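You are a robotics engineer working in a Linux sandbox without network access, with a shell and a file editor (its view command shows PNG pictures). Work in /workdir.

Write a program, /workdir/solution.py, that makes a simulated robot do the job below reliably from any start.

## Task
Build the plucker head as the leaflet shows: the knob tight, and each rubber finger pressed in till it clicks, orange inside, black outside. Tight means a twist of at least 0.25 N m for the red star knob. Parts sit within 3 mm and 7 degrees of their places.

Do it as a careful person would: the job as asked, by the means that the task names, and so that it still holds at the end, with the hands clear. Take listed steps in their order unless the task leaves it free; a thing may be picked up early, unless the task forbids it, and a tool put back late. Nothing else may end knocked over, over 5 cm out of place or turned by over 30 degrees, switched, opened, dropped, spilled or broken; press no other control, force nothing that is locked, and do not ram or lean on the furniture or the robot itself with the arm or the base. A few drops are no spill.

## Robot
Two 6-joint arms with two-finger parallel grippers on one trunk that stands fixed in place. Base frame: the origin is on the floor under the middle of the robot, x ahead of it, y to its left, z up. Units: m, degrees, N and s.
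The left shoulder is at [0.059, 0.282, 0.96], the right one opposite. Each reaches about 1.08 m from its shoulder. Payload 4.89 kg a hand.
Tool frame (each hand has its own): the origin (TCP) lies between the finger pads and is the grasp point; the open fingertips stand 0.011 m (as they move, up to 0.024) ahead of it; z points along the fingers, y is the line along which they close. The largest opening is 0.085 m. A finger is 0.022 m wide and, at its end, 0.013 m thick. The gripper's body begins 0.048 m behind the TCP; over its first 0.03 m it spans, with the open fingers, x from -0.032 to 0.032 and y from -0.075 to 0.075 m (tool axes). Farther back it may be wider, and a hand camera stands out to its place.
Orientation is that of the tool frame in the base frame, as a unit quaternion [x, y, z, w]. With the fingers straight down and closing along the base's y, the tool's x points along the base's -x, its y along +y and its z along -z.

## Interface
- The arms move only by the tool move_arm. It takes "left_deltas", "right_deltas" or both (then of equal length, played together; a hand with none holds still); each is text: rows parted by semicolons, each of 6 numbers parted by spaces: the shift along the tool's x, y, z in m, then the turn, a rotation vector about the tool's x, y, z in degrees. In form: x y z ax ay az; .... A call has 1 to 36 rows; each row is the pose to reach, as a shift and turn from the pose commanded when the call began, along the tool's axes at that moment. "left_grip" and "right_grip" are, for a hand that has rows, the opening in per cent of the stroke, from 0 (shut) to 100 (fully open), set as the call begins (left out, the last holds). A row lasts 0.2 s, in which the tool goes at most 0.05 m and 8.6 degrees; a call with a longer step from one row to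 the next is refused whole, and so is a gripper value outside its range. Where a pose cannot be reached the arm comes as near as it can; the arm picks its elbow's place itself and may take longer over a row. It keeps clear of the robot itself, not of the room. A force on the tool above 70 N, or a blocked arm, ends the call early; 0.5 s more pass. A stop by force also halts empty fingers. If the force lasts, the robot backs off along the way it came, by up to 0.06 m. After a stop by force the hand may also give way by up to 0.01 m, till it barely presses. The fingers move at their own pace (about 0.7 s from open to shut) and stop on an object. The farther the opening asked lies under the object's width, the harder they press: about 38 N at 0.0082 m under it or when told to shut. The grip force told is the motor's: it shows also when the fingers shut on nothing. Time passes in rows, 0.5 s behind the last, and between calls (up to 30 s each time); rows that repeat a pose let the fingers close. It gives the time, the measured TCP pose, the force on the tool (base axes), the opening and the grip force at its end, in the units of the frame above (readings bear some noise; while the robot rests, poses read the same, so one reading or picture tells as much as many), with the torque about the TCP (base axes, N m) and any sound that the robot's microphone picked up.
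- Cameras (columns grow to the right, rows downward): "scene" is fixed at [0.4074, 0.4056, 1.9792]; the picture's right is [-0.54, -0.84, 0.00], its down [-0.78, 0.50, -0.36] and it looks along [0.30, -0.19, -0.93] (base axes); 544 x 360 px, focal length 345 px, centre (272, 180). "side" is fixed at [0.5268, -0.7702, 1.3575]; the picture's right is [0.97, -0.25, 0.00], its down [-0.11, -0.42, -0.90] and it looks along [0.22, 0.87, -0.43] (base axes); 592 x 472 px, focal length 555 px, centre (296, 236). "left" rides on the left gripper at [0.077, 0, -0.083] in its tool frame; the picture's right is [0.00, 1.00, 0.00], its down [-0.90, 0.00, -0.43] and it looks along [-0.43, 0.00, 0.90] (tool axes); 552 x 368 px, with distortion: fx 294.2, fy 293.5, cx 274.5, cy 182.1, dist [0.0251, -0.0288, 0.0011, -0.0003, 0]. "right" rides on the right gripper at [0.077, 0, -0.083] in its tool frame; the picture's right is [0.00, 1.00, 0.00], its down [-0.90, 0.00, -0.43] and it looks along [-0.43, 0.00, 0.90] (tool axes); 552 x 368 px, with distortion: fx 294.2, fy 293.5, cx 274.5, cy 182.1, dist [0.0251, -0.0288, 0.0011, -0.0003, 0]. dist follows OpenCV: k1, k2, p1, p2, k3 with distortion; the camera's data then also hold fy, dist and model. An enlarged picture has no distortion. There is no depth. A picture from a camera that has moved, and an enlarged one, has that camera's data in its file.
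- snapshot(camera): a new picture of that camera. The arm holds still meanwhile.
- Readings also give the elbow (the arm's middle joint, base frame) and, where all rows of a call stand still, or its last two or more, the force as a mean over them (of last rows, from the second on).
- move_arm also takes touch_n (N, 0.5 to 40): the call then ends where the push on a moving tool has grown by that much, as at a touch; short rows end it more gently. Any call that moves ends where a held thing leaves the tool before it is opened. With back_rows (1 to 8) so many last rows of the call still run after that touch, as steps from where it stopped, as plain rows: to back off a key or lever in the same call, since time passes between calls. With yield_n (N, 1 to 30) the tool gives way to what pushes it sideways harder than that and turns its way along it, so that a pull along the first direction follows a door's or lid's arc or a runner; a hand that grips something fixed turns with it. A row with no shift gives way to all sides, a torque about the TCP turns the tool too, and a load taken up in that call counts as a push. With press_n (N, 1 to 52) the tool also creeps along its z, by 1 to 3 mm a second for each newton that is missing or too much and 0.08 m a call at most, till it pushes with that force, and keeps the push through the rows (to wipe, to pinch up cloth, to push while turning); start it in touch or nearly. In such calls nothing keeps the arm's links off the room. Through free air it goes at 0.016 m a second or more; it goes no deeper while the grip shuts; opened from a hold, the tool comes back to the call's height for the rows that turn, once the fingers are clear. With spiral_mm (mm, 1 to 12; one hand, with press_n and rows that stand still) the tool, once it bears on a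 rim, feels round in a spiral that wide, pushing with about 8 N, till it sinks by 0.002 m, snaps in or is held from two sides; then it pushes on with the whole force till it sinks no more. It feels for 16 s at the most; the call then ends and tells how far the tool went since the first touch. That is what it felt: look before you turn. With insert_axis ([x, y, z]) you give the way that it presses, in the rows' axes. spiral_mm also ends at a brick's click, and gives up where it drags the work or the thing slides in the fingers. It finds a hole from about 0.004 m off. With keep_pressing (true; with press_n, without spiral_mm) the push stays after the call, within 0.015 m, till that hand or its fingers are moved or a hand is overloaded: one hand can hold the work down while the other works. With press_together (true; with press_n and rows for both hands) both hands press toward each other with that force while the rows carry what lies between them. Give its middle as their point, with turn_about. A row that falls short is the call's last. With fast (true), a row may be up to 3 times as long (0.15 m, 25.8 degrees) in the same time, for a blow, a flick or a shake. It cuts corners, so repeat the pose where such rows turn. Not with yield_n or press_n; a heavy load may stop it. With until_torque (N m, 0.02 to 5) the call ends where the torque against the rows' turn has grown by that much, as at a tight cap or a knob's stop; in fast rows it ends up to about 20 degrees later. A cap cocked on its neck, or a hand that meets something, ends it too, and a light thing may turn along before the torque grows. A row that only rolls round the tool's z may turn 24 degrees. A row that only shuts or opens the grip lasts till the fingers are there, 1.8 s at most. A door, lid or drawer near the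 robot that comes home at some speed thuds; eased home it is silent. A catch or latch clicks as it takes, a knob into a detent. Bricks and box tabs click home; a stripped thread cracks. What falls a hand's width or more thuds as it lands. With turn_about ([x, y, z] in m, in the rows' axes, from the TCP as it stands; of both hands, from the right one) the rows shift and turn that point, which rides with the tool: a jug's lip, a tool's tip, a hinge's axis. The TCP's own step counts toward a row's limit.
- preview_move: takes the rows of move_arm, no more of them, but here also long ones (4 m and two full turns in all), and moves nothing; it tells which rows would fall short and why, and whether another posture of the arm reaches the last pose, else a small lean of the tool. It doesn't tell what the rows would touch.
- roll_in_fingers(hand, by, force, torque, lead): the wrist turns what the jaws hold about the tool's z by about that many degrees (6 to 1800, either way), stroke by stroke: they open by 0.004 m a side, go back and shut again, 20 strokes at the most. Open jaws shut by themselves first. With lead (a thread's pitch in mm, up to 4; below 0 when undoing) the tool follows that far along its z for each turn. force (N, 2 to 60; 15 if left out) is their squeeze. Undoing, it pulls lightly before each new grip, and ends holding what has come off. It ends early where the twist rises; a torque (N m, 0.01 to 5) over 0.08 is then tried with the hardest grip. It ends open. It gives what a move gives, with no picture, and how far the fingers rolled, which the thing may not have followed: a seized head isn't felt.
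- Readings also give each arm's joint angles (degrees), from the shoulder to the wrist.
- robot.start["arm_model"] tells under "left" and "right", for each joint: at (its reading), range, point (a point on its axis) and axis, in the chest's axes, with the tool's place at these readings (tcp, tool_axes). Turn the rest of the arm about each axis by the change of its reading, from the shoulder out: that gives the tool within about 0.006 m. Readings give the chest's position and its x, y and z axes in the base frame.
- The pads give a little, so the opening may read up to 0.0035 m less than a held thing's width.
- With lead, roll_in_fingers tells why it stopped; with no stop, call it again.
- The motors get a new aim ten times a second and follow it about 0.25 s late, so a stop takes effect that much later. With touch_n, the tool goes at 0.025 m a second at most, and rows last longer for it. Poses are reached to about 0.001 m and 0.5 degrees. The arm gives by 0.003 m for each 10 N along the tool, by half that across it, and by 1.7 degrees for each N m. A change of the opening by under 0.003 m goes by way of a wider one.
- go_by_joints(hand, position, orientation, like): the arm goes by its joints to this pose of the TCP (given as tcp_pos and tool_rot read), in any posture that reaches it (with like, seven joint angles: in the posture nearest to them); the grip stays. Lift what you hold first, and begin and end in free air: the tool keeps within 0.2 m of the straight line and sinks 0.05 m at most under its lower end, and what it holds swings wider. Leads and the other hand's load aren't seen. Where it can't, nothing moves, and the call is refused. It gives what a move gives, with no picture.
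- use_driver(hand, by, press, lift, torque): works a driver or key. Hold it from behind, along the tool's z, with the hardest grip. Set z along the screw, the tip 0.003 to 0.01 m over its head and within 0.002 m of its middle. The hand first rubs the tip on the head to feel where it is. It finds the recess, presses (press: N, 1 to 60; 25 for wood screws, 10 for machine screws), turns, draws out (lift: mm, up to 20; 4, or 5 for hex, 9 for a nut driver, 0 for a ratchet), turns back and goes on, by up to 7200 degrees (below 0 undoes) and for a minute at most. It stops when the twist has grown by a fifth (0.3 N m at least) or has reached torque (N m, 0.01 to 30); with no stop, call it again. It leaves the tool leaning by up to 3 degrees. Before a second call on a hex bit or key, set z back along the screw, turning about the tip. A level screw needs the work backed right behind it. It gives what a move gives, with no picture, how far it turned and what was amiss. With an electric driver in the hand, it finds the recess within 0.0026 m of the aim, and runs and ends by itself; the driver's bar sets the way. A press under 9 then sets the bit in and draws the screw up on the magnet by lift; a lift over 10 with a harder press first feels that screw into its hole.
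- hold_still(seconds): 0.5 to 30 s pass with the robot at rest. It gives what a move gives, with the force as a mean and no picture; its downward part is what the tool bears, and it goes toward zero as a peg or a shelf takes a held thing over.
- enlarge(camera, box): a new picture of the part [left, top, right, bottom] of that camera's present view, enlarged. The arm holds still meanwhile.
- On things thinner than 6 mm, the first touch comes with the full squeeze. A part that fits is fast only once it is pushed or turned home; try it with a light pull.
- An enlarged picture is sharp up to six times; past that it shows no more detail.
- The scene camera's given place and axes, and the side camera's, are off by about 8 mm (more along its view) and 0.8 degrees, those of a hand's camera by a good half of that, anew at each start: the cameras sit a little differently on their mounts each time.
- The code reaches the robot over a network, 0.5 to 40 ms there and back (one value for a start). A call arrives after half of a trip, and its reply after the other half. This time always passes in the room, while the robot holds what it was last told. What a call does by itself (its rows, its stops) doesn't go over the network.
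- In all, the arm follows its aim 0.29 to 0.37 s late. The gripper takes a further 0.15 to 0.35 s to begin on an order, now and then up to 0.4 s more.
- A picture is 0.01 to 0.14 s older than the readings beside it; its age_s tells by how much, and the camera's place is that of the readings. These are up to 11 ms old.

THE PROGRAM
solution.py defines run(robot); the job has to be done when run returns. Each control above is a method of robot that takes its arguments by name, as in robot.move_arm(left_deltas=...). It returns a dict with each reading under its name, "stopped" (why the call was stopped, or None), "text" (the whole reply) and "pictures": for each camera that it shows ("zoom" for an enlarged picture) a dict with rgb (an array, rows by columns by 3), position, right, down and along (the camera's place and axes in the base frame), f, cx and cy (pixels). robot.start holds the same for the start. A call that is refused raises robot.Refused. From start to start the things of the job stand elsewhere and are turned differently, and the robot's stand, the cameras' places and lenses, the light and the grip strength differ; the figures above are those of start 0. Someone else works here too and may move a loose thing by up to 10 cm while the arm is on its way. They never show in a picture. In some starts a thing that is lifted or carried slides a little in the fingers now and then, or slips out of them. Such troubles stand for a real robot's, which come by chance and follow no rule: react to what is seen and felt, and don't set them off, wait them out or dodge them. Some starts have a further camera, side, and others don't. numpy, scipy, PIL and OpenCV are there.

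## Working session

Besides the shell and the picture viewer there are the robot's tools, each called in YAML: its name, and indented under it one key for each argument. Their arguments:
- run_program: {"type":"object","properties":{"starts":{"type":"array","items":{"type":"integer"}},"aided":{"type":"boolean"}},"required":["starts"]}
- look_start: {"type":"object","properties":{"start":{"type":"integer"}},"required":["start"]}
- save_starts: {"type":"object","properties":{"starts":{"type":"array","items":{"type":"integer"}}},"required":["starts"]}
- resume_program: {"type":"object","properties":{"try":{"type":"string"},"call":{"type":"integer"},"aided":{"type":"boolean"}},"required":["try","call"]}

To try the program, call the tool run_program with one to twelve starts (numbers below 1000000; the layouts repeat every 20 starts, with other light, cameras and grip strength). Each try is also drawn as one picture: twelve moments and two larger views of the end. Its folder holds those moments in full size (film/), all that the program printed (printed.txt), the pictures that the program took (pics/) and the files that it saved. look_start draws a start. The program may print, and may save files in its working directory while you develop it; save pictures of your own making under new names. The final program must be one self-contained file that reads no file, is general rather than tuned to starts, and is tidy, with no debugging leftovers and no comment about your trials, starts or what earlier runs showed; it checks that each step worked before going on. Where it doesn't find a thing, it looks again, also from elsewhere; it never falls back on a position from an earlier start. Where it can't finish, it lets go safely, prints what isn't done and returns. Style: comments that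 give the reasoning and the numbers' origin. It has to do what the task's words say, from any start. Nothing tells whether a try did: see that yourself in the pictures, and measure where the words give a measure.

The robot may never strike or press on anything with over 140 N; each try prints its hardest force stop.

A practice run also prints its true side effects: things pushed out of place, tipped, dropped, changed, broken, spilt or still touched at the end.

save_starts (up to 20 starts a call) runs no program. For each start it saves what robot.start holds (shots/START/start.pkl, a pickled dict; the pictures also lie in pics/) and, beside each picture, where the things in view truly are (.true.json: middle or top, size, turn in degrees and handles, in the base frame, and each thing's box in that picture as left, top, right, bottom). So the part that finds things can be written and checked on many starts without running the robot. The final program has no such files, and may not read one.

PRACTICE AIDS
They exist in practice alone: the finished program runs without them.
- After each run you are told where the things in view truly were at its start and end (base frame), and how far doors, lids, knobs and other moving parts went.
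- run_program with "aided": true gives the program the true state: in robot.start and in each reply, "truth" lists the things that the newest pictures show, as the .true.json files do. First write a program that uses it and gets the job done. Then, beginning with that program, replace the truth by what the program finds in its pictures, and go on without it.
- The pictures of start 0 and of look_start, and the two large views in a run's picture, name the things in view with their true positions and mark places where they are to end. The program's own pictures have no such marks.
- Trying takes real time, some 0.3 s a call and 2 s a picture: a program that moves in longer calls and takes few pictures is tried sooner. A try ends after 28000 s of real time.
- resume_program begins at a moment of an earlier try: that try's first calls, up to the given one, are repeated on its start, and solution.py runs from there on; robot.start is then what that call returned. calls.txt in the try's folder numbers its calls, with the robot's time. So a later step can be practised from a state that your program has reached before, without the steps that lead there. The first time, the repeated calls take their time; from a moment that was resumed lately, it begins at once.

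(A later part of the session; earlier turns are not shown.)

```bash
cd /workdir && sed -n 258,562p src/d_job.py
```

```text
        things = [self.parts[kind] for kind in ("hub", "rack") if kind in self.parts]
        feet = [finger.p[None] for finger in self.fingers if finger.share > 0.75 and finger.tilt < UPRIGHT]
        self.footprints = np.vstack([self.footprints] + [
            points[:, :2] for points in [self.tray_rim, *map(balls_of, things), *feet]])

    # ---- choosing how to hold ----------------------------------------------------------------
    def obstacles(self, without=(), more=()):
        things = list(self.parts.values()) + self.fingers + self.seated + list(more)
        if "plate" in self.mounted:     # the hand comes from above, so it cannot get under the plate
            things += [Part("plate", self.parts["plate"].p - depth * UP) for depth in (15 * MM, 30 * MM)]
        return np.vstack([self.tray_rim] + [balls_of(thing) for thing in things if thing not in without])

    def costs(self, arm, p, R, width, balls, rise):
        """For tool poses: a cost for reach, there and that much higher, and for nearness to things."""
        cost = np.maximum(arm.strain(p, R), arm.strain(p + rise * UP, R))
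        boxes = hand_boxes(width + SPARE)
        cost[p[:, 2] - hang(R, boxes[6:]) < TABLE + 0.028] = np.inf                 # the rack is 18 mm high
        cost += (np.maximum(TABLE + 2 * MM - p[:, 2] + hang(R, boxes[:2]), 0) / MM) ** 2
        for missed_p, missed_R in self.misses:
            cost += 8 * (np.linalg.norm(p - missed_p, axis=1) < 0.02) * (np.abs(R[..., 1] @ missed_R[:, 1]) > 0.94)
        good = np.isfinite(cost)
        if good.any():
            gap = arm.clearance(p[good], R[good], width + SPARE, balls)
            cost[good] += (np.maximum(10 * MM - gap, 0) / (3 * MM)) ** 2 + CONTACT * (gap < 1.5 * MM)
        return cost

    def top_costs(self, arm, part, balls):
        """The poses that hold the part by its top, and their costs, by pitch and spin."""
        pitches = PITCHES if part.kind in FINGERS else PITCHES[:2]
        p, R = holds(part, pitches)
        cost = self.costs(arm, p, R, GRIPS[part.kind][0], balls, self.headroom(part))
        cost = cost.reshape(len(pitches), -1) + (pitches[:, None] / (20 if part.kind in FINGERS else 3)) ** 2 / 2
        return p.reshape(*cost.shape, 3), R.reshape(*cost.shape, 3, 3), cost

    def top_grasp(self, arm, part, pitch):
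        p, R, cost = self.top_costs(arm, part, self.obstacles([part]))
        best = pitch, cost[pitch].argmin()
        return cost[best], p[best], R[best]

    def side_grasp(self, arm, finger, balls):
        p, R, cost = side_holds(finger)
        cost = cost + self.costs(arm, p, R, SHANK_WIDTH, balls, self.headroom(finger))
        return cost.min(), p[cost.argmin()], R[cost.argmin()]

    def deliveries(self, arm, goal):
        """The tool poses that put the held part at the goal, one for each spin that the goal allows."""
        if goal.kind == "plate":        # the square drive leaves four ways
            R = goal.R @ SPINS[::len(SPINS) // 4] @ arm.held.R.T
        else:
            x = unit(np.cross([0, 1, 0], arm.held.axis))
            R = SPINS @ np.array([-x, np.cross(arm.held.axis, -x), arm.held.axis])
        return goal.p - R @ arm.held.p, R

    def delivery_costs(self, arm, goal):
        # The stack lies under the jaws' tips by the way that its parts are held.
        balls = np.vstack([NOTHING, *map(balls_of, self.fingers)]) if goal.kind in STACK else self.obstacles()
        return self.costs(arm, *self.deliveries(arm, goal), GRIPS[goal.kind][0], balls, self.headroom(goal))

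    # ---- picking up and setting down ---------------------------------------------------------
    def pick(self, arm, part, grasp):
        """Takes the part with the grasp (cost, position, axes), after a last look from just over it."""
        cost, p, R = grasp
        if not np.isfinite(cost):
            raise Mishap(f"the {part.kind} part is out of reach")
        self.park(self.other(arm))
        standing = part.kind in FINGERS and part.tilt < UPRIGHT
        lying = part.kind in FINGERS and not standing
        width = SHANK_WIDTH if lying else GRIPS[part.kind][0]
        above = max(part.at(HEIGHT[part.kind])[2], part.middle[2] + 0.03) + 12 * MM
        arm.travel(np.r_[p[:2], above + hang(R, hand_boxes(width + SPARE)[:2])], R, self.ceiling, width + SPARE)
        view, before = arm.look(part.middle, RADIUS.get(part.kind, 45 * MM) + 15 * MM), part.copy()
        share = fit(part, [view], 5 * MM, (4, 4, 1, 0.5, 0.5, 0.5) if standing else (3, 3, 1, 2, 2, 3))
        note("last look", arm.side, part, round(share, 2), (part.middle - before.middle) * 1e3, "cost", round(cost, 1))  #DEV
        show(view, [part])  #DEV
        if share < 0.5:
            raise Mishap(f"the {part.kind} part is not where it was seen")
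        spin = part.R @ before.R.T
        p, R = part.p + spin @ (p - before.p), spin @ R
        self.misses.append((p, R))      # till the grasp has proved itself
        arm.settle(np.r_[p[:2], arm.p[2]], R)
        if arm.move((p, R), touch=6) and arm.p[2] > p[2] + 3.5 * MM:
            raise Mishap(f"the jaws met something beside the {part.kind} part")
        arm.set_jaws(0)
        # The pads give by up to 3.5 mm. A lying finger is 16 to 26.5 mm wide, as the place may be.
        if not (-9 if lying else -4) * MM < arm.opening - width < (5.5 if lying else 1.5) * MM:
            raise Mishap(f"the jaws did not close on the {part.kind} part alone")
        arm.take(part)
        arm.held.p[1] -= arm.held.at(-arm.held.p @ arm.held.axis)[1]        # the jaws have centred it
        arm.taken_at = arm.p, arm.R
        self.parts.pop(part.kind, None)
        self.fingers = [finger for finger in self.fingers if finger is not part]
        self.lift(arm, part)
        self.misses.pop()

    def lift(self, arm, part):
        """Lifts the part that the jaws have just closed on, and it alone, to the ceiling."""
        (p, R), width = arm.taken_at, arm.opening
        # 18 mm up frees a finger from the rack. Half a tray weighs over 3 N, and shows at once.
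        lifted = p + (18 if part.kind in FINGERS else 6) * MM * UP
        arm.move((lifted, R), (lifted, R), step=10 * MM)
        note("lifted", arm.force)  #DEV
        if part.kind in FINGERS and arm.opening < width - 1 * MM:       # it tapers by that much in 9 mm
            arm.move((p, R), step=4 * MM, touch=3)
            arm.held = None
            raise Mishap(f"the {part.kind} finger slides in the jaws")
        if arm.bears_more():
            arm.move((p, R), step=10 * MM)
            if part.kind in FINGERS or not self.pull_off_tray(arm):
                arm.held = None
                raise Mishap(f"something came up with the {part.kind} part")
        if "plate" in self.mounted and part.p[2] < self.parts["plate"].p[2] - 0.02:
            middle = self.parts["plate"].p
            under = overlap(part, middle)
            if under > 0:               # out from under the plate's rim first
                arm.move((lifted + unit((part.middle - middle) * [1, 1, 0]) * under, R), step=10 * MM)
        if part.kind in ("ring", "washer", "knob") and len(self.tray_rim):
            self.draw_inward(arm)
        arm.rise(self.ceiling)
        arm.measure_load(self.fingers + self.seated)

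    def draw_inward(self, arm):
        """Takes a small part low over the bench towards the tray's middle, as far as the way is free:
        it lay near the bench's edge, and one that falls there from higher up can roll off."""
        balls, load = self.obstacles(), balls_of(arm.load())
        start = 14 * MM * UP            # which brings it 11 mm over the tray's rim
        way = (self.tray_rim[:, :3].mean(0) - arm.load().p) * [1, 1, 0]
        shifts = start + np.arange(0, min(np.linalg.norm(way), 0.15) + 1 * MM, 5 * MM)[:, None] * unit(way)
        p, R = arm.p + shifts, np.tile(arm.R, (len(shifts), 1, 1))
        gap = np.minimum(arm.clearance(p, R, arm.opening, balls),
                         (gaps(load[:, :3] + shifts[:, None], balls) - load[:, 3]).min(1))
        free = np.cumprod((gap > 6 * MM) & (arm.strain(p + self.headroom(arm.load()) * UP, R) < 5)).sum()
        note("inward", free, len(p), gap[:3] * 1e3)  #DEV
        if free > 1:
            arm.move((p[0], arm.R), (p[free - 1], arm.R), step=20 * MM)
            arm.taken_at = np.r_[arm.p[:2], arm.taken_at[0][2]], arm.R      # a safer place to put it back

    def tray_hold(self, arm):
        """A tool pose for the other hand, with its shut jaws on the tray as near to the arm's hand as
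        there is room; None if there is none."""
        helper, middle = self.other(arm), self.tray_rim[:, :3].mean(0)
        spots = [middle + (arm.p - middle) * [share, share, 0] + [0, aside * helper.sign, 0]
                 for share in (0, 0.25, 0.5, 0.75) for aside in (0, 0.03, 0.06, 0.09)]
        axes = [about_z(helper.heading(middle) + bearing) @ leaning(pitch) @ about_z(roll)
                for bearing in (0, 15, 30, 60) for pitch in (20, 30) for roll in range(0, 360, 30)]
        spots, R = (np.array(column) for column in zip(*itertools.product(spots, axes)))
        p = spots + (hang(R, hand_boxes(0)[:2]) + 3 * MM)[:, None] * UP
        hand = arm.balls(arm.p, arm.R, arm.opening)
        # It sinks as it presses, so things count as higher; it comes down past the other hand, so that counts as lower.
        balls = np.vstack([self.obstacles() + [0, 0, 8 * MM, 0]]
                          + [hand + [0, 0, -lower, 8 * MM] for lower in (0, 0.04, 0.08, 0.12)])
        cost = self.costs(helper, p, R, -SPARE, balls, self.ceiling - TABLE)
        best = (cost + 100 * np.linalg.norm(spots - arm.p, axis=1)).argmin()
        note("hold tray", cost[best], spots[best] * 1e3, R[best][:, 2], R[best][:, 0])  #DEV
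        return (p[best], R[best]) if cost[best] < CONTACT else None

    def pull_off_tray(self, arm):
        """Pulls up a part that is jammed on the tray's rim, while the other hand holds the tray down.
        Returns whether it came free."""
        helper = self.other(arm)
        hold = gaps(arm.load().p, self.tray_rim) < 0.04 and self.tray_hold(arm)
        if not hold:
            return False
        p, R = hold
        # It comes in level along its own heading, which keeps it off the other hand's wrist.
        above = np.r_[p[:2], self.ceiling + helper.hang(p, R)]
        aside = above + 0.12 * unit((helper.base - p) * [1, 1, 0])
        helper.travel(aside, R, self.ceiling, 0)
        try:
            helper.move((above, R), (p + 0.02 * UP, R))
            helper.move((p - 6 * MM * UP, R), step=4 * MM, touch=4)
            for _ in range(3):
                helper.pull(-30, 0.5)
            return self.work_loose(arm)
        finally:
            helper.settle(above, R)
            helper.move((aside, R))
            self.park(helper)

    def work_loose(self, arm):
        """Pulls steadily at a jammed part, which then creeps out; returns whether it came free."""
        part, (p, R) = arm.load(), arm.taken_at
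        newtons = min(0.45 * arm.squeeze, 15)           # the pads slip at 0.55 of their squeeze
        for _ in range(50):
            before = arm.p[2]
            arm.pull(newtons, 15 if arm.bears_more() else 1)
            if not arm.bears_more() and arm.p[2] > p[2] + 12 * MM:
                return True
            # The pads creep too. Once they may be half off it they take it anew, unless it is just giving way.
            if arm.bears_more() and arm.tips > part.middle[2] and arm.p[2] < before + 1 * MM:
                arm.set_jaws(arm.opening + 10 * MM)
                view, axis = arm.look(part.middle, RADIUS[part.kind] + 15 * MM), part.axis
                share = fit(part, [view], 6 * MM, (3, 3, 4, 10, 10, 1))
                note("J open", part, round(share, 2), arm.squeeze)  #DEV
                show(view, [part])  #DEV
                if share < 0.6 or angle_between(part.axis, axis) > 4:
                    return False        # it has tipped, and would flip in a grip from the old direction
                arm.settle(p - 1.5 * MM * UP, R)
                arm.set_jaws(0)
                arm.take(part)
                arm.pull(newtons, 1)
        arm.settle(p, R)
        return False

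    def hover(self, arm, goal, height, spin):
        """Brings the held part to that height over its goal, allowing for how it now sits in the jaws."""
        p, R = self.deliveries(arm, goal)
        arm.settle(p[spin] + height * UP, R[spin], touch=8)

    def carry(self, arm, goal):
        """Carries the held part to the ceiling over its goal and measures it there; returns the spin."""
        cost = self.delivery_costs(arm, goal)
        spin = cost.argmin()
        note("delivery", arm.side, goal, "cost", round(cost[spin], 1), "spin", spin)  #DEV
        if not np.isfinite(cost[spin]):
            raise Mishap(f"the {arm.side} arm cannot reach the place of the {goal.kind} part")
        p, R = self.deliveries(arm, goal)
        arm.travel(p[spin] + self.headroom(goal) * UP, R[spin], self.ceiling)
        arm.measure_load(self.fingers + self.seated)
        self.hover(arm, goal, self.ceiling - goal.p[2] - 5 * MM, spin)
        return spin

    def lower(self, arm, goal):
        """Lowers the held part till it touches; returns how far over the goal it then is."""
        arm.move((arm.p + (goal.p[2] - 2 * MM - arm.load().p[2]) * UP, arm.R), step=4 * MM, touch=3)
        return arm.load().p[2] - goal.p[2]

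    def release(self, arm):
        arm.set_jaws(arm.opening + 12 * MM)
        arm.rise(self.ceiling)

    def free_places(self, half=np.zeros(3)):
        """Points with room for a finger, which stands there or else lies from -half to half, and their
        costs; best first, which is near the hub and far from the bench's edge."""
        hub, balls = self.parts["hub"].p, self.obstacles()
        # The leaflet stands behind the hub.
        steps = itertools.product(np.arange(-0.3, 0.07 - abs(half[0]), 0.02), np.arange(-0.7, 0.45, 0.02), [0])
        places = np.r_[hub[:2], TABLE] + list(steps)
        if half.any() and "rack" in self.parts:         # it may lie on the rack, whose holes keep it from standing
            rack, steps = self.parts["rack"], itertools.product((-0.03, 0, 0.03), (-0.06, -0.03, 0, 0.03, 0.06), [0])
            places = np.vstack([places, rack.at(HEIGHT["rack"]) + list(steps) @ rack.R.T])
        borders = spatial.ConvexHull(self.footprints).equations
        cost = np.zeros(len(places))
        for points in places - half, places, places + half:
            inside = -(points[:, :2] @ borders[:, :2].T + borders[:, 2]).max(1)
            gap = gaps(points + 27 * MM * UP, balls)
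            away = np.linalg.norm((points - hub)[:, :2], axis=1)
            free = (inside > 0) & (gap > 25 * MM) & (away > RADIUS["plate"] + 0.04)
            cost = np.maximum(cost, np.where(free, 10 * away + 60 * np.maximum(0.1 - inside, 0), np.inf))
        best = np.argsort(cost)[:np.isfinite(cost).sum()]
        return places[best], cost[best]

    def stand(self, arm, next_arm):
        """Stands the held finger on a free place, where next_arm can take it."""
        balls, options = self.obstacles(), []
        for place, cost in zip(*self.free_places()):
            if len(options) > 2 and cost > options[2][0]:       # no later place can be among the best three
                break
            spot = Part(arm.held.kind, place)
            cost += self.delivery_costs(arm, spot).min()
            if np.isfinite(cost):
                options.append((cost + min(self.top_costs(next_arm, spot, balls)[2].min(), 500), spot))
                options.sort(key=lambda option: option[0])
        if not options:
            raise Mishap("there is no free place for the finger")
        # If it touches too early at every place, it hangs askew, and is let go where it touches.
        for _, spot in options[:3]:
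            self.carry(arm, spot)
            if self.lower(arm, spot) < 8 * MM:          # the tray's floor is 4 mm thick
                break
        self.fingers.append(Part(arm.held.kind, arm.load().p))
        self.release(arm)
        return self.fingers[-1]

    def open_place(self, arm):
        """A tool pose that lays the held finger in the open, or else back where it was."""
        p, R = arm.taken_at
        finger = Part(arm.held.kind, p + R @ arm.held.p, R @ arm.held.R)
        offset = p - np.r_[finger.middle[:2], lowest(finger) + 3 * MM]
        options, balls = [(500, p, R)], self.obstacles()
        for spin in SPINS[::4]:
            places, cost = self.free_places(spin @ finger.axis * [0.04, 0.04, 0])
            goals = places + spin @ offset
            cost += self.costs(arm, goals, np.tile(spin @ R, (len(goals), 1, 1)), SHANK_WIDTH, balls,
                               self.headroom(finger))
            for k in np.argsort(cost)[:min(2, np.isfinite(cost).sum())]:
                laid = Part(finger.kind, goals[k] + spin @ (finger.p - p) + 3 * MM * UP, spin @ finger.R)
                options.append((cost[k] + self.fetch_costs(laid, balls).min(), goals[k], spin @ R))
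        return min(options, key=lambda option: option[0])[1:]

    def let_go(self, arm):
        """Frees the hand: a finger that is held by its top is stood up, anything else is put back."""
        if arm.held is not None and arm.taken_at is None:
            self.stand(arm, arm)
            return
        if arm.held is not None:
            p, R = arm.taken_at
            if arm.opening < GRIPS[arm.held.kind][0] / 2:
                # It has flipped on edge. Leaning twice as far as it could stand, it falls flat instead of rolling.
                R = np.array([R @ turn([np.radians(lean), 0, 0]) for lean in (30, -30)])
                R = R[self.costs(arm, np.array([p, p]) + 0.01 * UP, R, arm.opening, self.obstacles(), 0.03).argmin()]
            arm.travel(p + 0.035 * UP, R, self.ceiling)
            arm.move((p - 8 * MM * UP, R), step=4 * MM, touch=3)
        self.release(arm)

    # ---- steps 2 to 5: the stack on the hub --------------------------------------------------
```

```bash
cd /workdir && for r in 303 309 319; do echo == $r; grep -n -B6 -A3 "MISHAP" runs/048_start$r/log.txt | cut -c1-220 | head -60; done
```

```text
== 303
775- 968.0    . r n=2  p=[ 823.1 -351.2  977.7] F=[ 0.   0.4 -0.6] T=[-0.04, 0.0, -0.02] o=34.3  
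776- 970.4    . r n=6 {'touch_n': 6} p=[ 823.2 -351.1  939.8] F=[-0.6  0.2  0.3] T=[0.02, -0.03, 0.0] o=34.3  
777- 971.8    . r n=1 {'right_grip': 0.0} p=[ 823.2 -351.1  939.8] F=[-0.1  0.   0. ] T=[-0.05, 0.02, -0.03] o=18.1  
778- 973.2    . r n=4  p=[ 822.9 -351.1  957. ] F=[ 0.2 -0.1 -0. ] T=[0.0, -0.03, 0.01] o=18.1  
779- 973.2 lifted [ 0.15 -0.09 -0.02]
780- 975.1    . r n=5  p=[ 822.3 -350.9 1115.6] F=[-0.9 -0.4  0.2] T=[-0.03, 0.02, -0.04] o=0.4 stopped in row 5 (right hand): the held thing left the tool; the commanded pose is now the measured one ['stopped in row 5 (
781: 975.1 MISHAP the black part left the right hand
782- 976.3    . l n=1 {'left_grip': 49.76470588235294} p=[ 451.   549.2 1150.2] F=[ 0.  -0.  -0.2] T=[0.0, 0.0, 0.01] o=42.4  
783- 977.5    . r n=1 {'right_grip': 14.588235294117647} p=[ 822.3 -350.9 1115.5] F=[-0.2  0.   0. ] T=[0.01, -0.01, 0.0] o=11.9  
784- 979.6    . r n=7 {'right_grip': 99.99999999999999} p=[ 602.8 -464.2 1105.7] F=[0.3 0.1 0. ] T=[-0.03, 0.01, 0.0] o=85.3  
== 309
137- 132.8    . l n=7 {'touch_n': 6} p=[626.7 412.1 862.9] F=[0.3 0.5 0.9] T=[-0.01, 0.03, -0.03] o=51.1  
138- 134.7    . l n=1 {'left_grip': 0.0} p=[627.2 412.9 863.3] F=[-0.3 -0.4  0.4] T=[-0.04, -0.01, 0.0] o=35.8  
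139- 136.0    . l n=3  p=[626.9 412.4 869. ] F=[ 0.   0.  -1.1] T=[0.02, 0.03, 0.01] o=35.8  
140- 136.0 lifted [ 0.04  0.02 -1.12]
141- 136.0 inward 31 31 [14.53 12.37 11.15]
142- 137.9    . l n=10  p=[698.3 395.4 884.9] F=[-0.7  0.4  0.8] T=[0.01, -0.11, -0.01] o=0.0 stopped in row 7 (left hand): the held thing left the tool; the commanded pose is now the measured one ['stopped in row 7 (lef
143: 137.9 MISHAP the washer part left the left hand
144- 139.6    . l n=1 {'left_grip': 14.117647058823527} p=[697.9 396.1 883.4] F=[-0.  -0.  -0.1] T=[0.0, -0.01, 0.0] o=11.9  
145- 141.1    . l n=4  p=[697.2 396.  987.5] F=[ 0.  -0.4  0. ] T=[0.01, -0.02, 0.01] o=11.9  
146- 141.9    . r n=1 {'right_grip': 100.0} p=[ 451.  -548.9 1150.3] F=[0.1 0.  0. ] T=[0.0, 0.01, 0.0] o=85.1  
--
591- 851.4 lifted [ 0.01  0.23 -0.24]
592- 853.1    . l n=5  p=[ 624.4  -79.7 1113.7] F=[-0.9  0.3 -0.2] T=[0.0, 0.0, -0.05] o=18.2  
593- 853.1 in hand black as is 0.35 opening 18.20
594- 853.1      taken 0.00 0.86 [ 0.93  0.71 -0.53] [-0.09 -0.3   0.16]
595- 853.1 delivery left black [836.2  52.4 890.3] tilt 0.0 yaw 0.0 cost 0.00 spin 21
596- 855.4    . l n=7  p=[ 824.5   47.1 1114.1] F=[-0.2  0.   0.5] T=[0.05, -0.03, -0.01] o=0.0 stopped in row 7 (left hand): the held thing left the tool; the commanded pose is now the measured one ['heard: thud', 'stop
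597: 855.4 MISHAP the black part left the left hand
598- 856.7    . l n=1 {'left_grip': 14.117647058823527} p=[ 824.7   46.9 1113. ] F=[ 0.  -0.1 -0.2] T=[-0.01, 0.01, 0.01] o=12.3  
599- 858.0    . r n=1 {'right_grip': 50.470588235294116} p=[ 449.6 -550.  1151.9] F=[ 0.2  0.1 -0.2] T=[-0.01, 0.0, -0.01] o=42.9  
600- 859.5    . l n=4 {'left_grip': 99.99999999999999} p=[ 739.1  -26.7 1126.8] F=[ 0.8 -0.7 -0.1] T=[0.01, 0.03, 0.0] o=85.1  
== 319
201- 417.0    . l n=1 {'left_grip': 54.23529411764706} p=[648.1 341.9 875.8] F=[ 0.4 -0.  -0.7] T=[-0.01, -0.01, 0.0] o=45.9  
202- 417.0 J open washer [646.9 341.  848.2] tilt 3.6 yaw -0.0 0.11 0.50
203- 418.6    . r n=4  p=[685.2 249.  978.1] F=[0.4 0.1 0. ] T=[0.0, 0.03, 0.0] o=0.2  
204- 419.6    . r n=2  p=[684.5 246.1 987.8] F=[ 0.4 -0.4  0.5] T=[-0.02, 0.01, -0.01] o=0.2  
205- 421.1    . r n=4  p=[602.9 159.4 990.9] F=[ 0.9 -0.2 -0.2] T=[0.0, -0.02, 0.03] o=0.2  
206- 425.6    . r n=19  p=[ 449.4 -549.6 1149.3] F=[0.5 0.1 0.7] T=[-0.03, 0.0, 0.0] o=0.2  
207: 425.6 MISHAP something came up with the washer part
208- 427.5    . l n=1 {'left_grip': 68.11764705882354} p=[648.3 341.6 875.6] F=[-0.1  0.   0.1] T=[-0.03, -0.01, 0.02] o=57.9  
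209- 428.9    . l n=4  p=[647.5 341.3 989.6] F=[ 0.3  0.6 -0.4] T=[-0.01, 0.02, -0.04] o=57.9  
210- 430.2    . r n=1 {'right_grip': 14.352941176470587} p=[ 449.6 -549.5 1149.3] F=[-0.1 -0.2  0. ] T=[-0.04, 0.01, 0.01] o=12.0  
--
513- 853.8    . r n=2  p=[ 845.2 -477.   974.8] F=[-0.2 -0.8  0. ] T=[0.04, -0.02, -0.01] o=33.6  
514- 856.3    . r n=7 {'touch_n': 6} p=[ 844.7 -474.9  932.2] F=[-0.8 -0.5  0.2] T=[-0.03, 0.01, 0.0] o=33.6  
515- 857.8    . r n=1 {'right_grip': 0.0} p=[ 844.7 -474.8  932.3] F=[-0.   0.3  0.4] T=[0.01, -0.01, 0.02] o=17.9  
516- 859.2    . r n=4  p=[ 843.5 -476.1  950.4] F=[-0.3 -0.1 -0.2] T=[-0.03, 0.01, 0.0] o=17.1  
517- 859.2 lifted [-0.29 -0.14 -0.25]
518- 861.2    . r n=5  p=[ 841.7 -476.5 1113.9] F=[ 0.1 -0.4  0.3] T=[-0.03, 0.03, 0.02] o=0.0 stopped in row 5 (right hand): the held thing left the tool; the commanded pose is now the measured one ['stopped in row 5 (r
519: 861.2 MISHAP the orange part left the right hand
520- 862.5    . l n=1 {'left_grip': 48.70588235294117} p=[ 448.1  549.9 1150. ] F=[-0.1 -0.  -0.1] T=[0.0, -0.02, 0.0] o=41.6  
521- 863.7    . r n=1 {'right_grip': 14.117647058823527} p=[ 841.7 -476.7 1113.7] F=[ 0.  -0.   0.1] T=[0.01, 0.0, 0.02] o=11.9  
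522- 865.9    . r n=4 {'right_grip': 99.99999999999999} p=[ 758.5 -522.4 1138.2] F=[0.2 0.9 0.5] T=[-0.01, -0.02, 0.0] o=85.0  
```

```bash
cd /workdir && cat src/a_shapes.py
```

```text
"""Builds the plucker head in the leaflet's order: seal ring, plate, washer, knob, four orange
fingers in the inner holes, eight black fingers in the outer holes.

All measuring is done with the hand cameras, by fitting the outlines of the parts' known shapes to
edges in pictures from several sides. The plate's holes also serve as the calibration target.
Lengths are in m, angles in degrees unless they are rotation vectors.
"""
import copy
import itertools

import cv2
import numpy as np
from scipy import ndimage, optimize, signal, spatial
from scipy.spatial.transform import Rotation

MM = 0.001
UP = np.array([0.0, 0.0, 1.0])
TABLE = 0.84                      # height of the bench top

# ---------------------------------------------------------------------------------------------
# Shapes, measured in calibrated close-up pictures. A part's origin is the middle of its
# underside and its z is its axis.
# ---------------------------------------------------------------------------------------------
FINGERS = ("orange", "black")
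HEIGHT = dict(hub=101.5 * MM, ring=12 * MM, plate=14 * MM, washer=9 * MM, knob=21 * MM,
              orange=97 * MM, black=97 * MM, rack=18 * MM)
RADIUS = dict(ring=27 * MM, plate=97 * MM, washer=18 * MM, knob=22 * MM)
LABEL = np.array([0, -63.8, 15.2]) * MM       # middle of the black label on the hub's base
HOLES = {                         # radius of the hole circle, bearings from the square hole's side
    "orange": (45.8 * MM, np.arange(4) * 90.0),
    "black": (76.7 * MM, np.arange(8) * 45.0 + 22.5)}
# A finger's profile as (height, radius): stub, collar, shank, the ribs' crests, tip.
PROFILE = np.array([(0, 0), (0.01, 6), (2, 7.8), (11.99, 7.8), (12, 13.2), (16, 13.2), (19, 11.2), (38, 10.7),
                    (43, 10.9), (90.6, 8.1), (94.5, 7), (96.99, 4.7), (97, 0)]) * MM
PROFILE_RIMS = np.array([1, 2, 4, 9, 10, 11])       # corners that can show against the background
PROFILE_SIDES = np.r_[4, 8, 13, 15, 21:38:4, 43:91:5.95] * MM


def unit(v):
    return v / np.maximum(np.linalg.norm(v, axis=-1, keepdims=True), 1e-12)


def turn(vector):
    return Rotation.from_rotvec(vector).as_matrix()


def about_z(degrees):
    return turn(UP * np.radians(degrees))


def angle_between(a, b):
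    return np.degrees(np.arccos(np.clip(a @ b, -1, 1)))


def swing(a, b):
    """The shortest rotation that takes direction a to direction b."""
    return turn(unit(np.cross(a, b)) * np.radians(angle_between(a, b)))


def bearings(degrees):
    a = np.radians(degrees)
    return np.stack([np.cos(a), np.sin(a), 0 * a], -1)


def circle(radius, z, count, middle=0.0, sign=1, lobes=0.0):
    """Points and in-plane normals of a level circle, with six lobes of that relative height."""
    a = np.arange(count) * 360.0 / count
    wave = np.radians(6 * a)[:, None]
    size = 1 + lobes * np.cos(wave)
    normals = unit(bearings(a) * size + bearings(a + 90) * 6 * lobes * np.sin(wave))
    return np.hstack([middle + radius * size * bearings(a) + z * UP, sign * normals])


def rectangle(middle, half, z, sign=1):
    """Points, 6 mm apart, and in-plane normals of a level rectangle."""
    rows = []
    for k in range(4):
        out, along = bearings(90.0 * k), bearings(90.0 * k + 90)
        length = half[1 - k % 2] - 4 * MM
        for s in np.linspace(-length, length, int(length / (3 * MM)) + 2):
            rows.append(np.r_[middle + out * half[k % 2] + along * s + z * UP, sign * out])
    return np.array(rows)


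def hole_middles(colour):
    radius, angles = HOLES[colour]
    return radius * bearings(angles)


# Edges of the top faces. Normals point to the side where the part's own tone (View.tone) is lower.
EDGES = dict(
    ring=np.vstack([circle(26.8 * MM, 11.6 * MM, 48), circle(15.45 * MM, 11.6 * MM, 32, sign=-1)]),
    washer=np.vstack([circle(17.9 * MM, 8.1 * MM, 48), circle(4.45 * MM, 8.1 * MM, 12, sign=-1)]),
    knob=np.vstack([circle(18.65 * MM, 20.9 * MM, 60, lobes=0.114),
                    circle(3.85 * MM, 20.9 * MM, 12, sign=-1, lobes=0.114)]),
    plate=np.vstack([circle(8.24 * MM, 14 * MM, 16, middle, -1)
                     for colour in FINGERS for middle in hole_middles(colour)]),
    hub=np.vstack([rectangle(LABEL, (44.6 * MM, 8.75 * MM), 0, -1),
                   rectangle(0.0, (79 * MM, 79 * MM), 13.9 * MM),        # base
                   circle(37.4 * MM, 34.6 * MM, 32)]),                   # dome
    rack=np.vstack([rectangle(0.0, (86.5 * MM, 114.5 * MM), 18 * MM)]
                   + [circle(8.8 * MM, 18 * MM, 16, np.array([x, y, 0]) * MM, -1)
                      for x in (-61.7, 0, 61.7) for y in (-90, -30, 30, 90)]))
REPEATS = dict(ring=1, washer=1, knob=60, plate=90, hub=360, rack=180)      # turn after which it looks the same


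class Part:
    """A thing of the job and the best knowledge of its pose in the base frame."""

    def __init__(self, kind, p, R=np.eye(3)):
        self.kind, self.p, self.R = kind, np.array(p, float), np.array(R)
        self.share = 0.0                # of its outline that was seen when it was found

    def copy(self):
        return Part(self.kind, self.p, self.R)

    @property
    def axis(self):
        return self.R[:, 2]

    @property
    def tilt(self):
        return angle_between(self.axis, UP)

    @property
    def middle(self):
        return self.at(HEIGHT[self.kind] / 2)

    def at(self, height):
        return self.p + np.multiply.outer(height, self.axis)

    def outline(self, eye):
        """Edge points as seen from the eye, each with its normal across the line of sight."""
        eye = (eye - self.p) @ self.R
        edges = finger_silhouette(eye) if self.kind in FINGERS else EDGES[self.kind]
        points, normals = edges[:, :3].copy(), edges[:, 3:6]
        if self.kind in ("ring", "washer"):     # where their low outer wall shows, its lower edge stands out
            wall = (((eye - points) * normals).sum(1) > 0) & ((points * normals).sum(1) > 0)
            points[wall, 2] = HEIGHT[self.kind] - points[wall, 2]
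        tangents = edges[:, 6:] if self.kind in FINGERS else np.cross(UP, normals)
        across = unit(np.cross(tangents, eye - points))
        across *= np.sign((across * normals).sum(1))[:, None]
        return self.p + points @ self.R.T, across @ self.R.T


def finger_radius(height):
    return np.interp(height, *PROFILE.T)


def finger_silhouette(eye):
    """Points, normals and tangents of a finger's silhouette, all in its own frame."""
    facing = np.degrees(np.arctan2(eye[1], eye[0]))
    heights = np.repeat(PROFILE_SIDES, 2)[:, None]
    radii = finger_radius(heights)
    graze = np.degrees(np.arccos(np.minimum(radii[:, 0] / np.hypot(*eye[:2]), 1)))
    out = bearings(facing + graze * np.resize([1, -1], len(graze)))
    sides = np.hstack([radii * out + heights * UP, out, 0 * out + UP])

    rims = np.repeat(PROFILE_RIMS, 20)
    out = bearings(facing + 18.0 * np.arange(len(rims)))
    points = PROFILE[rims, 1:] * out + PROFILE[rims, :1] * UP
    faces = unit(np.diff(PROFILE, axis=0))
    below, above = (faces[k, :1] * out - faces[k, 1:] * UP for k in (rims - 1, rims))
    # A rim is part of the silhouette where just one of its two faces is turned to the eye ...
    shown = ((eye - points) * below).sum(1) * ((eye - points) * above).sum(1) < 0
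    rows = np.vstack([sides, np.hstack([points, below + above, np.cross(UP, out)])[shown]])
    # ... and where the line of sight meets no other part of the finger.
    sight = rows[:, None, :3] + unit(eye - rows[:, :3])[:, None] * np.arange(-60, 61, 3)[:, None] * MM
    return rows[(np.hypot(sight[..., 0], sight[..., 1]) > finger_radius(sight[..., 2]) - 0.3 * MM).all(1)]


def fingertip(opening):
    """How far the jaws' tips stand ahead of the TCP: they swing on links 57 mm long."""
    swung = np.sqrt(57.15 ** 2 - (opening / MM / 2 - 5) ** 2) - 43.1
    return (11 + swung * 13 / 14) * MM


def hand_boxes(opening):
    """The hand as boxes [low corner, high corner] in the tool frame; the first six are the jaws."""
    w, tip = opening / MM / 2, fingertip(opening) / MM
    boxes = []
    for x, y0, y1, z0, z1 in ((11, w, w + 13, tip - 37, tip),            # pad
                              (19, w + 1, w + 31, tip - 58, tip - 35),   # knuckle
                              (19, w + 15, 75, -90, -30)):               # outer link
        boxes += [[(-x, y0, z0), (x, y1, z1)], [(-x, -y1, z0), (x, -y0, z1)]]
    boxes += [[(-32, -45, -100), (32, 45, -48)], [(-38, -38, -200), (38, 38, -90)],    # body
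              [(-55, -25, -115), (-30, 25, -80)], [(30, -15, -112), (96, 15, -80)],    # plug, camera
              [(-58, -58, -320), (58, 58, -185)]]                                      # wrist
    return np.array(boxes) * MM
```

```bash
cd /workdir && cat src/b_vision.py
```

```text
# ---------------------------------------------------------------------------------------------
# Pictures
# ---------------------------------------------------------------------------------------------
# Middle and half width of each colour's hue; brass and orange overlap and are told apart by shape.
HUES = dict(ring=(215, 20), knob=(0, 14), washer=(44, 18), orange=(34, 14), tray=(140, 30))
# Where a finger may stand: on the bench or on top of the rack; on the mounted plate or loose in its hole.
FLOORS = TABLE + np.array([(2, 18), (62, 51)]) * MM
CORNERS = np.array([(i, j, k) for i in (0, 1) for j in (0, 1) for k in (0, 1)])


def ramp(values, low, high):
    return np.clip((values - low) / (high - low), 0, 1).astype(np.float32)


def blur(image, sigma):
    return cv2.GaussianBlur(image, (0, 0), sigma)


class View:
    """An undistorted picture from a hand camera.

    error is that camera's mounting error (shift and rotation vector in the tool frame). All views
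    of a camera share the array, so a calibration also corrects the pictures taken before it."""

    def __init__(self, picture, tcp, tool, opening, error):
        self.rgb = picture["rgb"].astype(np.float32)
        self.tool, self.error = tool, error
        self.told_eye = np.array(picture["position"], float)
        self.told_axes = Rotation.from_matrix(
            np.array([picture["right"], picture["down"], picture["along"]]).T).as_matrix()
        self.f = picture["f"]
        self.centre = np.array([picture["cx"], picture["cy"]]) - 0.5    # pixel middles are whole numbers
        self.images = {}
        self.clear = np.ones(self.rgb.shape[:2], np.float32)            # 0 where the jaws hide the scene
        margin = np.array([[-2 * MM], [2 * MM]])
        for box in hand_boxes(opening)[:6]:
            self.blank(self.clear, tcp + (box + margin)[CORNERS, range(3)] @ tool.T)

    def copy(self):
        """The same view with a clear sight of its own."""
        twin = copy.copy(self)
        twin.clear = self.clear.copy()
        return twin

    @property
    def eye(self):
        return self.told_eye + self.tool @ self.error[:3]

    def to_camera(self, points):
        return (points - self.eye) @ turn(self.tool @ self.error[3:]) @ self.told_axes

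    def project(self, points):
        seen = self.to_camera(points)
        return seen[..., :2] / np.maximum(seen[..., 2:], 10 * MM) * self.f + self.centre

    def sample(self, image, points):
        """The image's values at a 2-D array of points; 0 outside the picture."""
        pixels = np.clip(self.project(points), -9, 9999).astype(np.float32)
        return cv2.remap(image, pixels, None, cv2.INTER_LINEAR)

    def blank(self, image, points):
        cv2.fillConvexPoly(image, cv2.convexHull(np.rint(self.project(points)).astype(np.int32)), 0)

    def flatten(self, image, grid, z):
        """The image as it falls on the level plane z, with the grid's cells as pixels."""
        origin, dx, dy = self.to_camera(np.array([grid.point(i, j, z) for i, j in ((0, 0), (1, 0), (0, 1))]))
        lens = np.array([[self.f, 0, self.centre[0]], [0, self.f, self.centre[1]], [0, 0, 1]])
        warp = lens @ np.array([dy - origin, dx - origin, origin]).T
        return cv2.warpPerspective(image, warp, grid.shape[::-1], flags=cv2.INTER_LINEAR | cv2.WARP_INVERSE_MAP)

    def tone(self, kind):
        """An image in which that kind of part is brighter than what lies round it."""
        if kind not in self.images:
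            r, g, b = cv2.split(self.rgb)
            if kind in ("black", "hub"):      # logarithmic, so that edges count alike in shade and glare
                self.images[kind] = np.log((r + g + b) / 3 + 10) * (-80 if kind == "black" else 80)
            elif kind in ("ring", "washer"):  # relative to the brightness, so that a shaded wall counts as the part
                self.images[kind] = (b - (r + g) / 2 if kind == "ring" else r - b) * 100 / ((r + g + b) / 3 + 25)
            elif kind == "orange":            # low on the green tray and on the red knob alike
                self.images[kind] = np.minimum(r - b, 1.7 * (g - b))
            else:
                self.images[kind] = r - (g + b) / 2 if kind == "knob" else (r + b) / 2
        return self.images[kind]

    def likeness(self, kind):
        """From 0 to 1: how well each pixel has that kind of part's colour."""
        if ("like", kind) not in self.images:
            hue, saturation, value = cv2.split(cv2.cvtColor(blur(self.rgb, 0.7) / 255, cv2.COLOR_RGB2HSV))
            if kind == "black":
                # Black rubber has 0.2 to 0.6 of the brightness of the steel round it. A closing wider
                # than a finger at the height of the bench gives that background.
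                width = int(50 * MM * self.f / (self.eye[2] - TABLE)) | 1
                background = cv2.morphologyEx(value, cv2.MORPH_CLOSE, np.ones((width, width), np.uint8))
                background = np.minimum(background, 1.2 * np.median(value[self.clear > 0]))
                like = ramp(value / (background + 1e-3), 0.8, 0.6) * ramp(saturation, 0.55, 0.4)
            else:
                middle, half = HUES[kind]
                like = ramp(np.abs((hue - middle + 180) % 360 - 180), half, half - 5) * ramp(saturation, 0.3, 0.45)
            self.images["like", kind] = like
        return self.images["like", kind]

    def edges(self, part, span):
        """For the part's outline points in clear sight: the points, their normals, and how far
        along each the nearest strong edge lies (NaN if none within the span)."""
        points, normals = part.outline(self.eye)
        if len(points):
            shown = self.sample(self.clear, points[:, None])[:, 0] > 0.99
            points, normals = points[shown], normals[shown]
        if not len(points):
            return points, normals, np.zeros(0)
        pixel = np.linalg.norm(part.middle - self.eye) / self.f
        span = max(span, 2 * pixel)
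        sigma = max(1.0, span / pixel / 8)
        reach = int(span / pixel + 3 * sigma) + 1
        steps = np.arange(-reach, reach + 1)
        lines = points[:, None] + normals[:, None] * (steps * pixel)[:, None]
        profile = self.sample(self.tone(part.kind), lines)
        # Scaled so that a sharp step gives its own height, in grey levels.
        fall = -2.5 * sigma * ndimage.gaussian_filter1d(profile, sigma, axis=1, order=1, mode="nearest")
        usable = ndimage.minimum_filter1d(self.sample(self.clear, lines), int(4 * sigma) | 1, axis=1) > 0.99
        peak = usable & (fall > 5) & (fall == ndimage.maximum_filter1d(fall, 3, axis=1))
        merit = peak * fall * np.clip(1.2 - (steps * pixel / span) ** 2, 0, 1)
        rows, best = np.arange(len(points)), np.clip(merit.argmax(1), 1, len(steps) - 2)
        before, top, after = (fall[rows, best + k] for k in (-1, 0, 1))
        offsets = steps[best] + 0.5 * (before - after) / np.minimum(before - 2 * top + after, -1e-6)
        return points, normals, np.where(merit[rows, best] > 0, offsets * pixel, np.nan)


def fit(part, views, first_span, slack, frame=np.eye(3), error=None):
    """Moves the part till its outline lies on the edges in the views; returns the share that does.

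    slack tells how far the pose may be off, along (mm) and about (degrees) the frame's axes. If the
    views' camera error is given, it is fitted too."""
    slack = np.r_[np.array(slack[:3]) * MM, np.radians(slack[3:])]
    if error is not None:
        slack = np.r_[slack, [6 * MM] * 3, [np.radians(0.5)] * 3]       # the mounts' stated tolerance
    moved = np.zeros(len(slack))
    for span in np.r_[first_span, np.geomspace(first_span, 1 * MM, 6), 1 * MM]:
        slopes, offsets = [], []
        pivot = part.middle
        for view in views:
            points, normals, found = view.edges(part, span)
            columns = [normals @ frame, np.cross(points - pivot, normals) @ frame]
            if error is not None:
                columns += [-normals @ view.tool, -np.cross(points - view.eye, normals) @ view.tool]
            slopes.append(np.hstack(columns)[np.isfinite(found)])
            offsets.append(found[np.isfinite(found)])
        slopes, offsets = np.vstack(slopes), np.concatenate(offsets)
        step = np.zeros(len(slack))
        for scale in span * np.array([1, 0.5, 0.3, 0.25]):              # reweighting drops stray edges
            weights = 1 / (scale ** 2 + (offsets - slopes @ step) ** 2) / 4     # neighbours share their errors
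            step = np.linalg.solve(slopes.T * weights @ slopes + np.diag(slack ** -2),
                                   slopes.T * weights @ offsets - moved * slack ** -2)
        moved += step
        spin = turn(frame @ step[3:6])
        part.p, part.R = pivot + frame @ step[:3] + spin @ (part.p - pivot), spin @ part.R
        if error is not None:
            error += step[6:]
    return agreement(part, views)


def agreement(part, views):
    """The share of the part's outline that lies within 0.8 mm, or else one pixel, of an edge."""
    hits = []
    for view in views:
        near = max(0.8 * MM, np.linalg.norm(part.middle - view.eye) / view.f)
        hits.extend(np.abs(view.edges(part, 2 * near)[2]) < near)
    return np.sum(hits) / (len(hits) + 5)


class Grid:
    """Square cells over the part of the bench that the arms reach."""
    cell = 2.5 * MM
    corner = np.array([0.52, -0.75])
    shape = (224, 640)

    def point(self, i, j, z):
        return np.r_[self.corner + self.cell * np.array([i, j]), z]


GRID = Grid()


def candidates(kind, views, floor, count=4):
    """The likeliest poses of a flat part whose underside is at the height floor, best first.

    Edge directions, as complex numbers on the plane of the part's top face, are averaged over the
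    views and correlated with its outline at every turn."""
    edges = EDGES[kind]
    edges = edges[np.abs(edges[:, 2] - edges[0, 2]) < 2 * MM]
    z = floor + edges[0, 2]
    field, seen = 0, 0
    for view in views:
        image = 100 * view.likeness(kind) if kind in HUES else view.tone(kind)
        pixels_per_cell = GRID.cell * view.f / (view.eye[2] - z)
        flat = blur(view.flatten(blur(image, pixels_per_cell / 3), GRID, z), 0.7)
        clear = cv2.erode(view.flatten(view.clear, GRID, z), np.ones((5, 5)))
        down_x, down_y = np.gradient(-flat)
        field = field + clear * (down_x + 1j * down_y) / np.hypot(np.hypot(down_x, down_y), 4)
        seen = seen + clear
    field = field / (seen + 0.5)
    half = int(np.linalg.norm(edges[:, :2], axis=1).max() / GRID.cell) + 1
    scores = []
    yaws = np.arange(0, REPEATS[kind], 10 if kind == "knob" else 3)
    for yaw in yaws:
        points, normals = edges[:, :3] @ about_z(yaw).T, edges[:, 3:] @ about_z(yaw).T
        kernel = np.zeros((2 * half + 1,) * 2, np.complex64)
        np.add.at(kernel, tuple(half - np.rint(points[:, :2].T / GRID.cell).astype(int)),
                  normals[:, 0] - 1j * normals[:, 1])
        scores.append(signal.fftconvolve(field, kernel, "same").real.astype(np.float32) / len(edges))
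    best, best_yaw = np.max(scores, 0), yaws[np.argmax(scores, 0)]
    peaks = np.argwhere((best == ndimage.maximum_filter(best, 15)) & (best > 0.2))
    peaks = sorted(peaks, key=lambda cell: -best[tuple(cell)])[:count]
    return [Part(kind, GRID.point(i, j, floor), about_z(best_yaw[i, j])) for i, j in peaks]


def hide(part, views):
    """Takes a finger, or the hub's black label, out of the views' clear sight."""
    if part.kind == "hub":
        points = LABEL + rectangle(0.0, (50 * MM, 12 * MM), 0)[:, :3]
    else:
        points = np.vstack([circle(radius * MM, z * MM, 10)[:, :3] for radius, z in ((9.5, -1.5), (15, 14), (9.5, 98.5))])
    points = part.p + points @ part.R.T
    for view in views:
        if view.to_camera(points)[:, 2].min() > 0.02:
            view.blank(view.clear, points)


def support(finger, views):
    """From 0 to 1: how well the views that see the finger's axis show its colour there."""
    line = finger.at(np.linspace(18, 88, 12) * MM)[None]
    clear = np.array([view.sample(view.clear, line) for view in views])
    like = np.array([view.sample(view.likeness(finger.kind), line) for view in views])
    return np.mean((clear * like).sum(0) / (clear.sum(0) + 0.5))


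def finger_guesses(colour, views, slanting):
    """Rough poses of fingers, as lists of alternatives: upright ones, then slanting ones if asked for.

    A voxel counts as solid to the degree that every view which sees it shows the colour there."""
    heights = TABLE + np.arange(6, 160, 6) * MM
    images = [np.dstack([view.clear * view.likeness(colour), view.clear]) for view in views]
    sums = np.array([sum(view.flatten(image, GRID, z) for view, image in zip(views, images)) for z in heights])
    solid = (sums[..., 0] / (sums[..., 1] + 0.7)) ** 2
    for floors in FLOORS:
        column = blur(solid[np.abs(heights - floors[0] - 53 * MM) < 35 * MM].mean(0), 1.5)
        cells = np.argwhere((column == ndimage.maximum_filter(column, 7)) & (column > 0.4))
        for i, j in sorted(cells, key=lambda cell: -column[tuple(cell)]):
            yield [Part(colour, GRID.point(i, j, floor)) for floor in floors]
    if not slanting:
        return
    smooth = ndimage.gaussian_filter(solid, (0.5, 1.5, 1.5))
    seeds = np.argwhere((smooth == ndimage.maximum_filter(smooth, (3, 9, 9))) & (smooth > 0.4))
    slopes = np.radians(np.arange(-50, 51, 10))[:, None, None]
    directions = (np.cos(slopes) * bearings(np.arange(0, 180, 6.0)) + np.sin(slopes) * UP).reshape(-1, 3)
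    steps = np.arange(-20, 21) * 4 * MM
    scale = np.array([GRID.cell, GRID.cell, heights[1] - heights[0]])
    for k, i, j in sorted(seeds, key=lambda seed: -smooth[tuple(seed)])[:60]:
        # The best 80 mm stretch of any line through the seed, and that of the nearly level lines.
        lines = np.array([i, j, k]) + directions[:, None] * steps[:, None] / scale
        values = ndimage.map_coordinates(smooth, np.moveaxis(lines[..., [2, 0, 1]], -1, 0), order=1)
        means = ndimage.uniform_filter1d(values, 21, axis=1, mode="constant")
        for best in {means.argmax(), (means * (np.abs(directions[:, 2:]) < 0.2)).argmax()}:
            line, step = np.unravel_index(best, means.shape)
            if means[line, step] > 0.35:
                middle = GRID.point(i, j, heights[k]) + directions[line] * steps[step]
                yield [Part(colour, middle - way * back * MM, swing(UP, way))       # either end may be the foot
                       for back in (48, 40, 56) for way in (directions[line], -directions[line])]


def find_fingers(views, known):
    """The fingers in the views, in any pose, other than the known parts; best first.

    Each finger that is found is hidden, so that it neither vouches for a phantom nor counts against
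    a finger behind it. Clear fits are taken at once, doubtful ones last and best first."""
    views = [view.copy() for view in views]
    for part in known:
        hide(part, views)
    found = []

    def accept(finger):
        if support(finger, views) > 0.55:
            found.append(finger)
            hide(finger, views)

    for slanting in (False, True):
        doubtful = []
        for colour in FINGERS:
            for guesses in finger_guesses(colour, views, slanting):
                if support(guesses[0], views) < 0.5:
                    continue
                slack = (4, 4, 4, 1, 1, 1) if guesses[0].tilt < 1 else (8, 8, 8, 12, 12, 12)
                near = [view for view in views if view.sample(view.clear, guesses[0].at(PROFILE_SIDES)[None]).any()]
                shares = [fit(guess, near, 6 * MM, slack) for guess in guesses[:2]]
                if max(shares) > 0.3:
                    shares += [fit(guess, near, 6 * MM, slack) for guess in guesses[2:]]
                finger = guesses[np.argmax(shares)]
                finger.share = fit(finger, near, 4 * MM, slack) if max(shares) > 0.4 else 0
                note("   guess", colour, finger.middle * 1e3, round(finger.tilt), np.round(shares, 2), finger.share, support(finger, views))  #DEV
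                if finger.share > 0.75:
                    accept(finger)
                elif finger.share > 0.45:
                    doubtful.append(finger)
    for finger in sorted(doubtful, key=lambda finger: -finger.share):
        accept(finger)
    return sorted(found, key=lambda finger: -finger.share)
```

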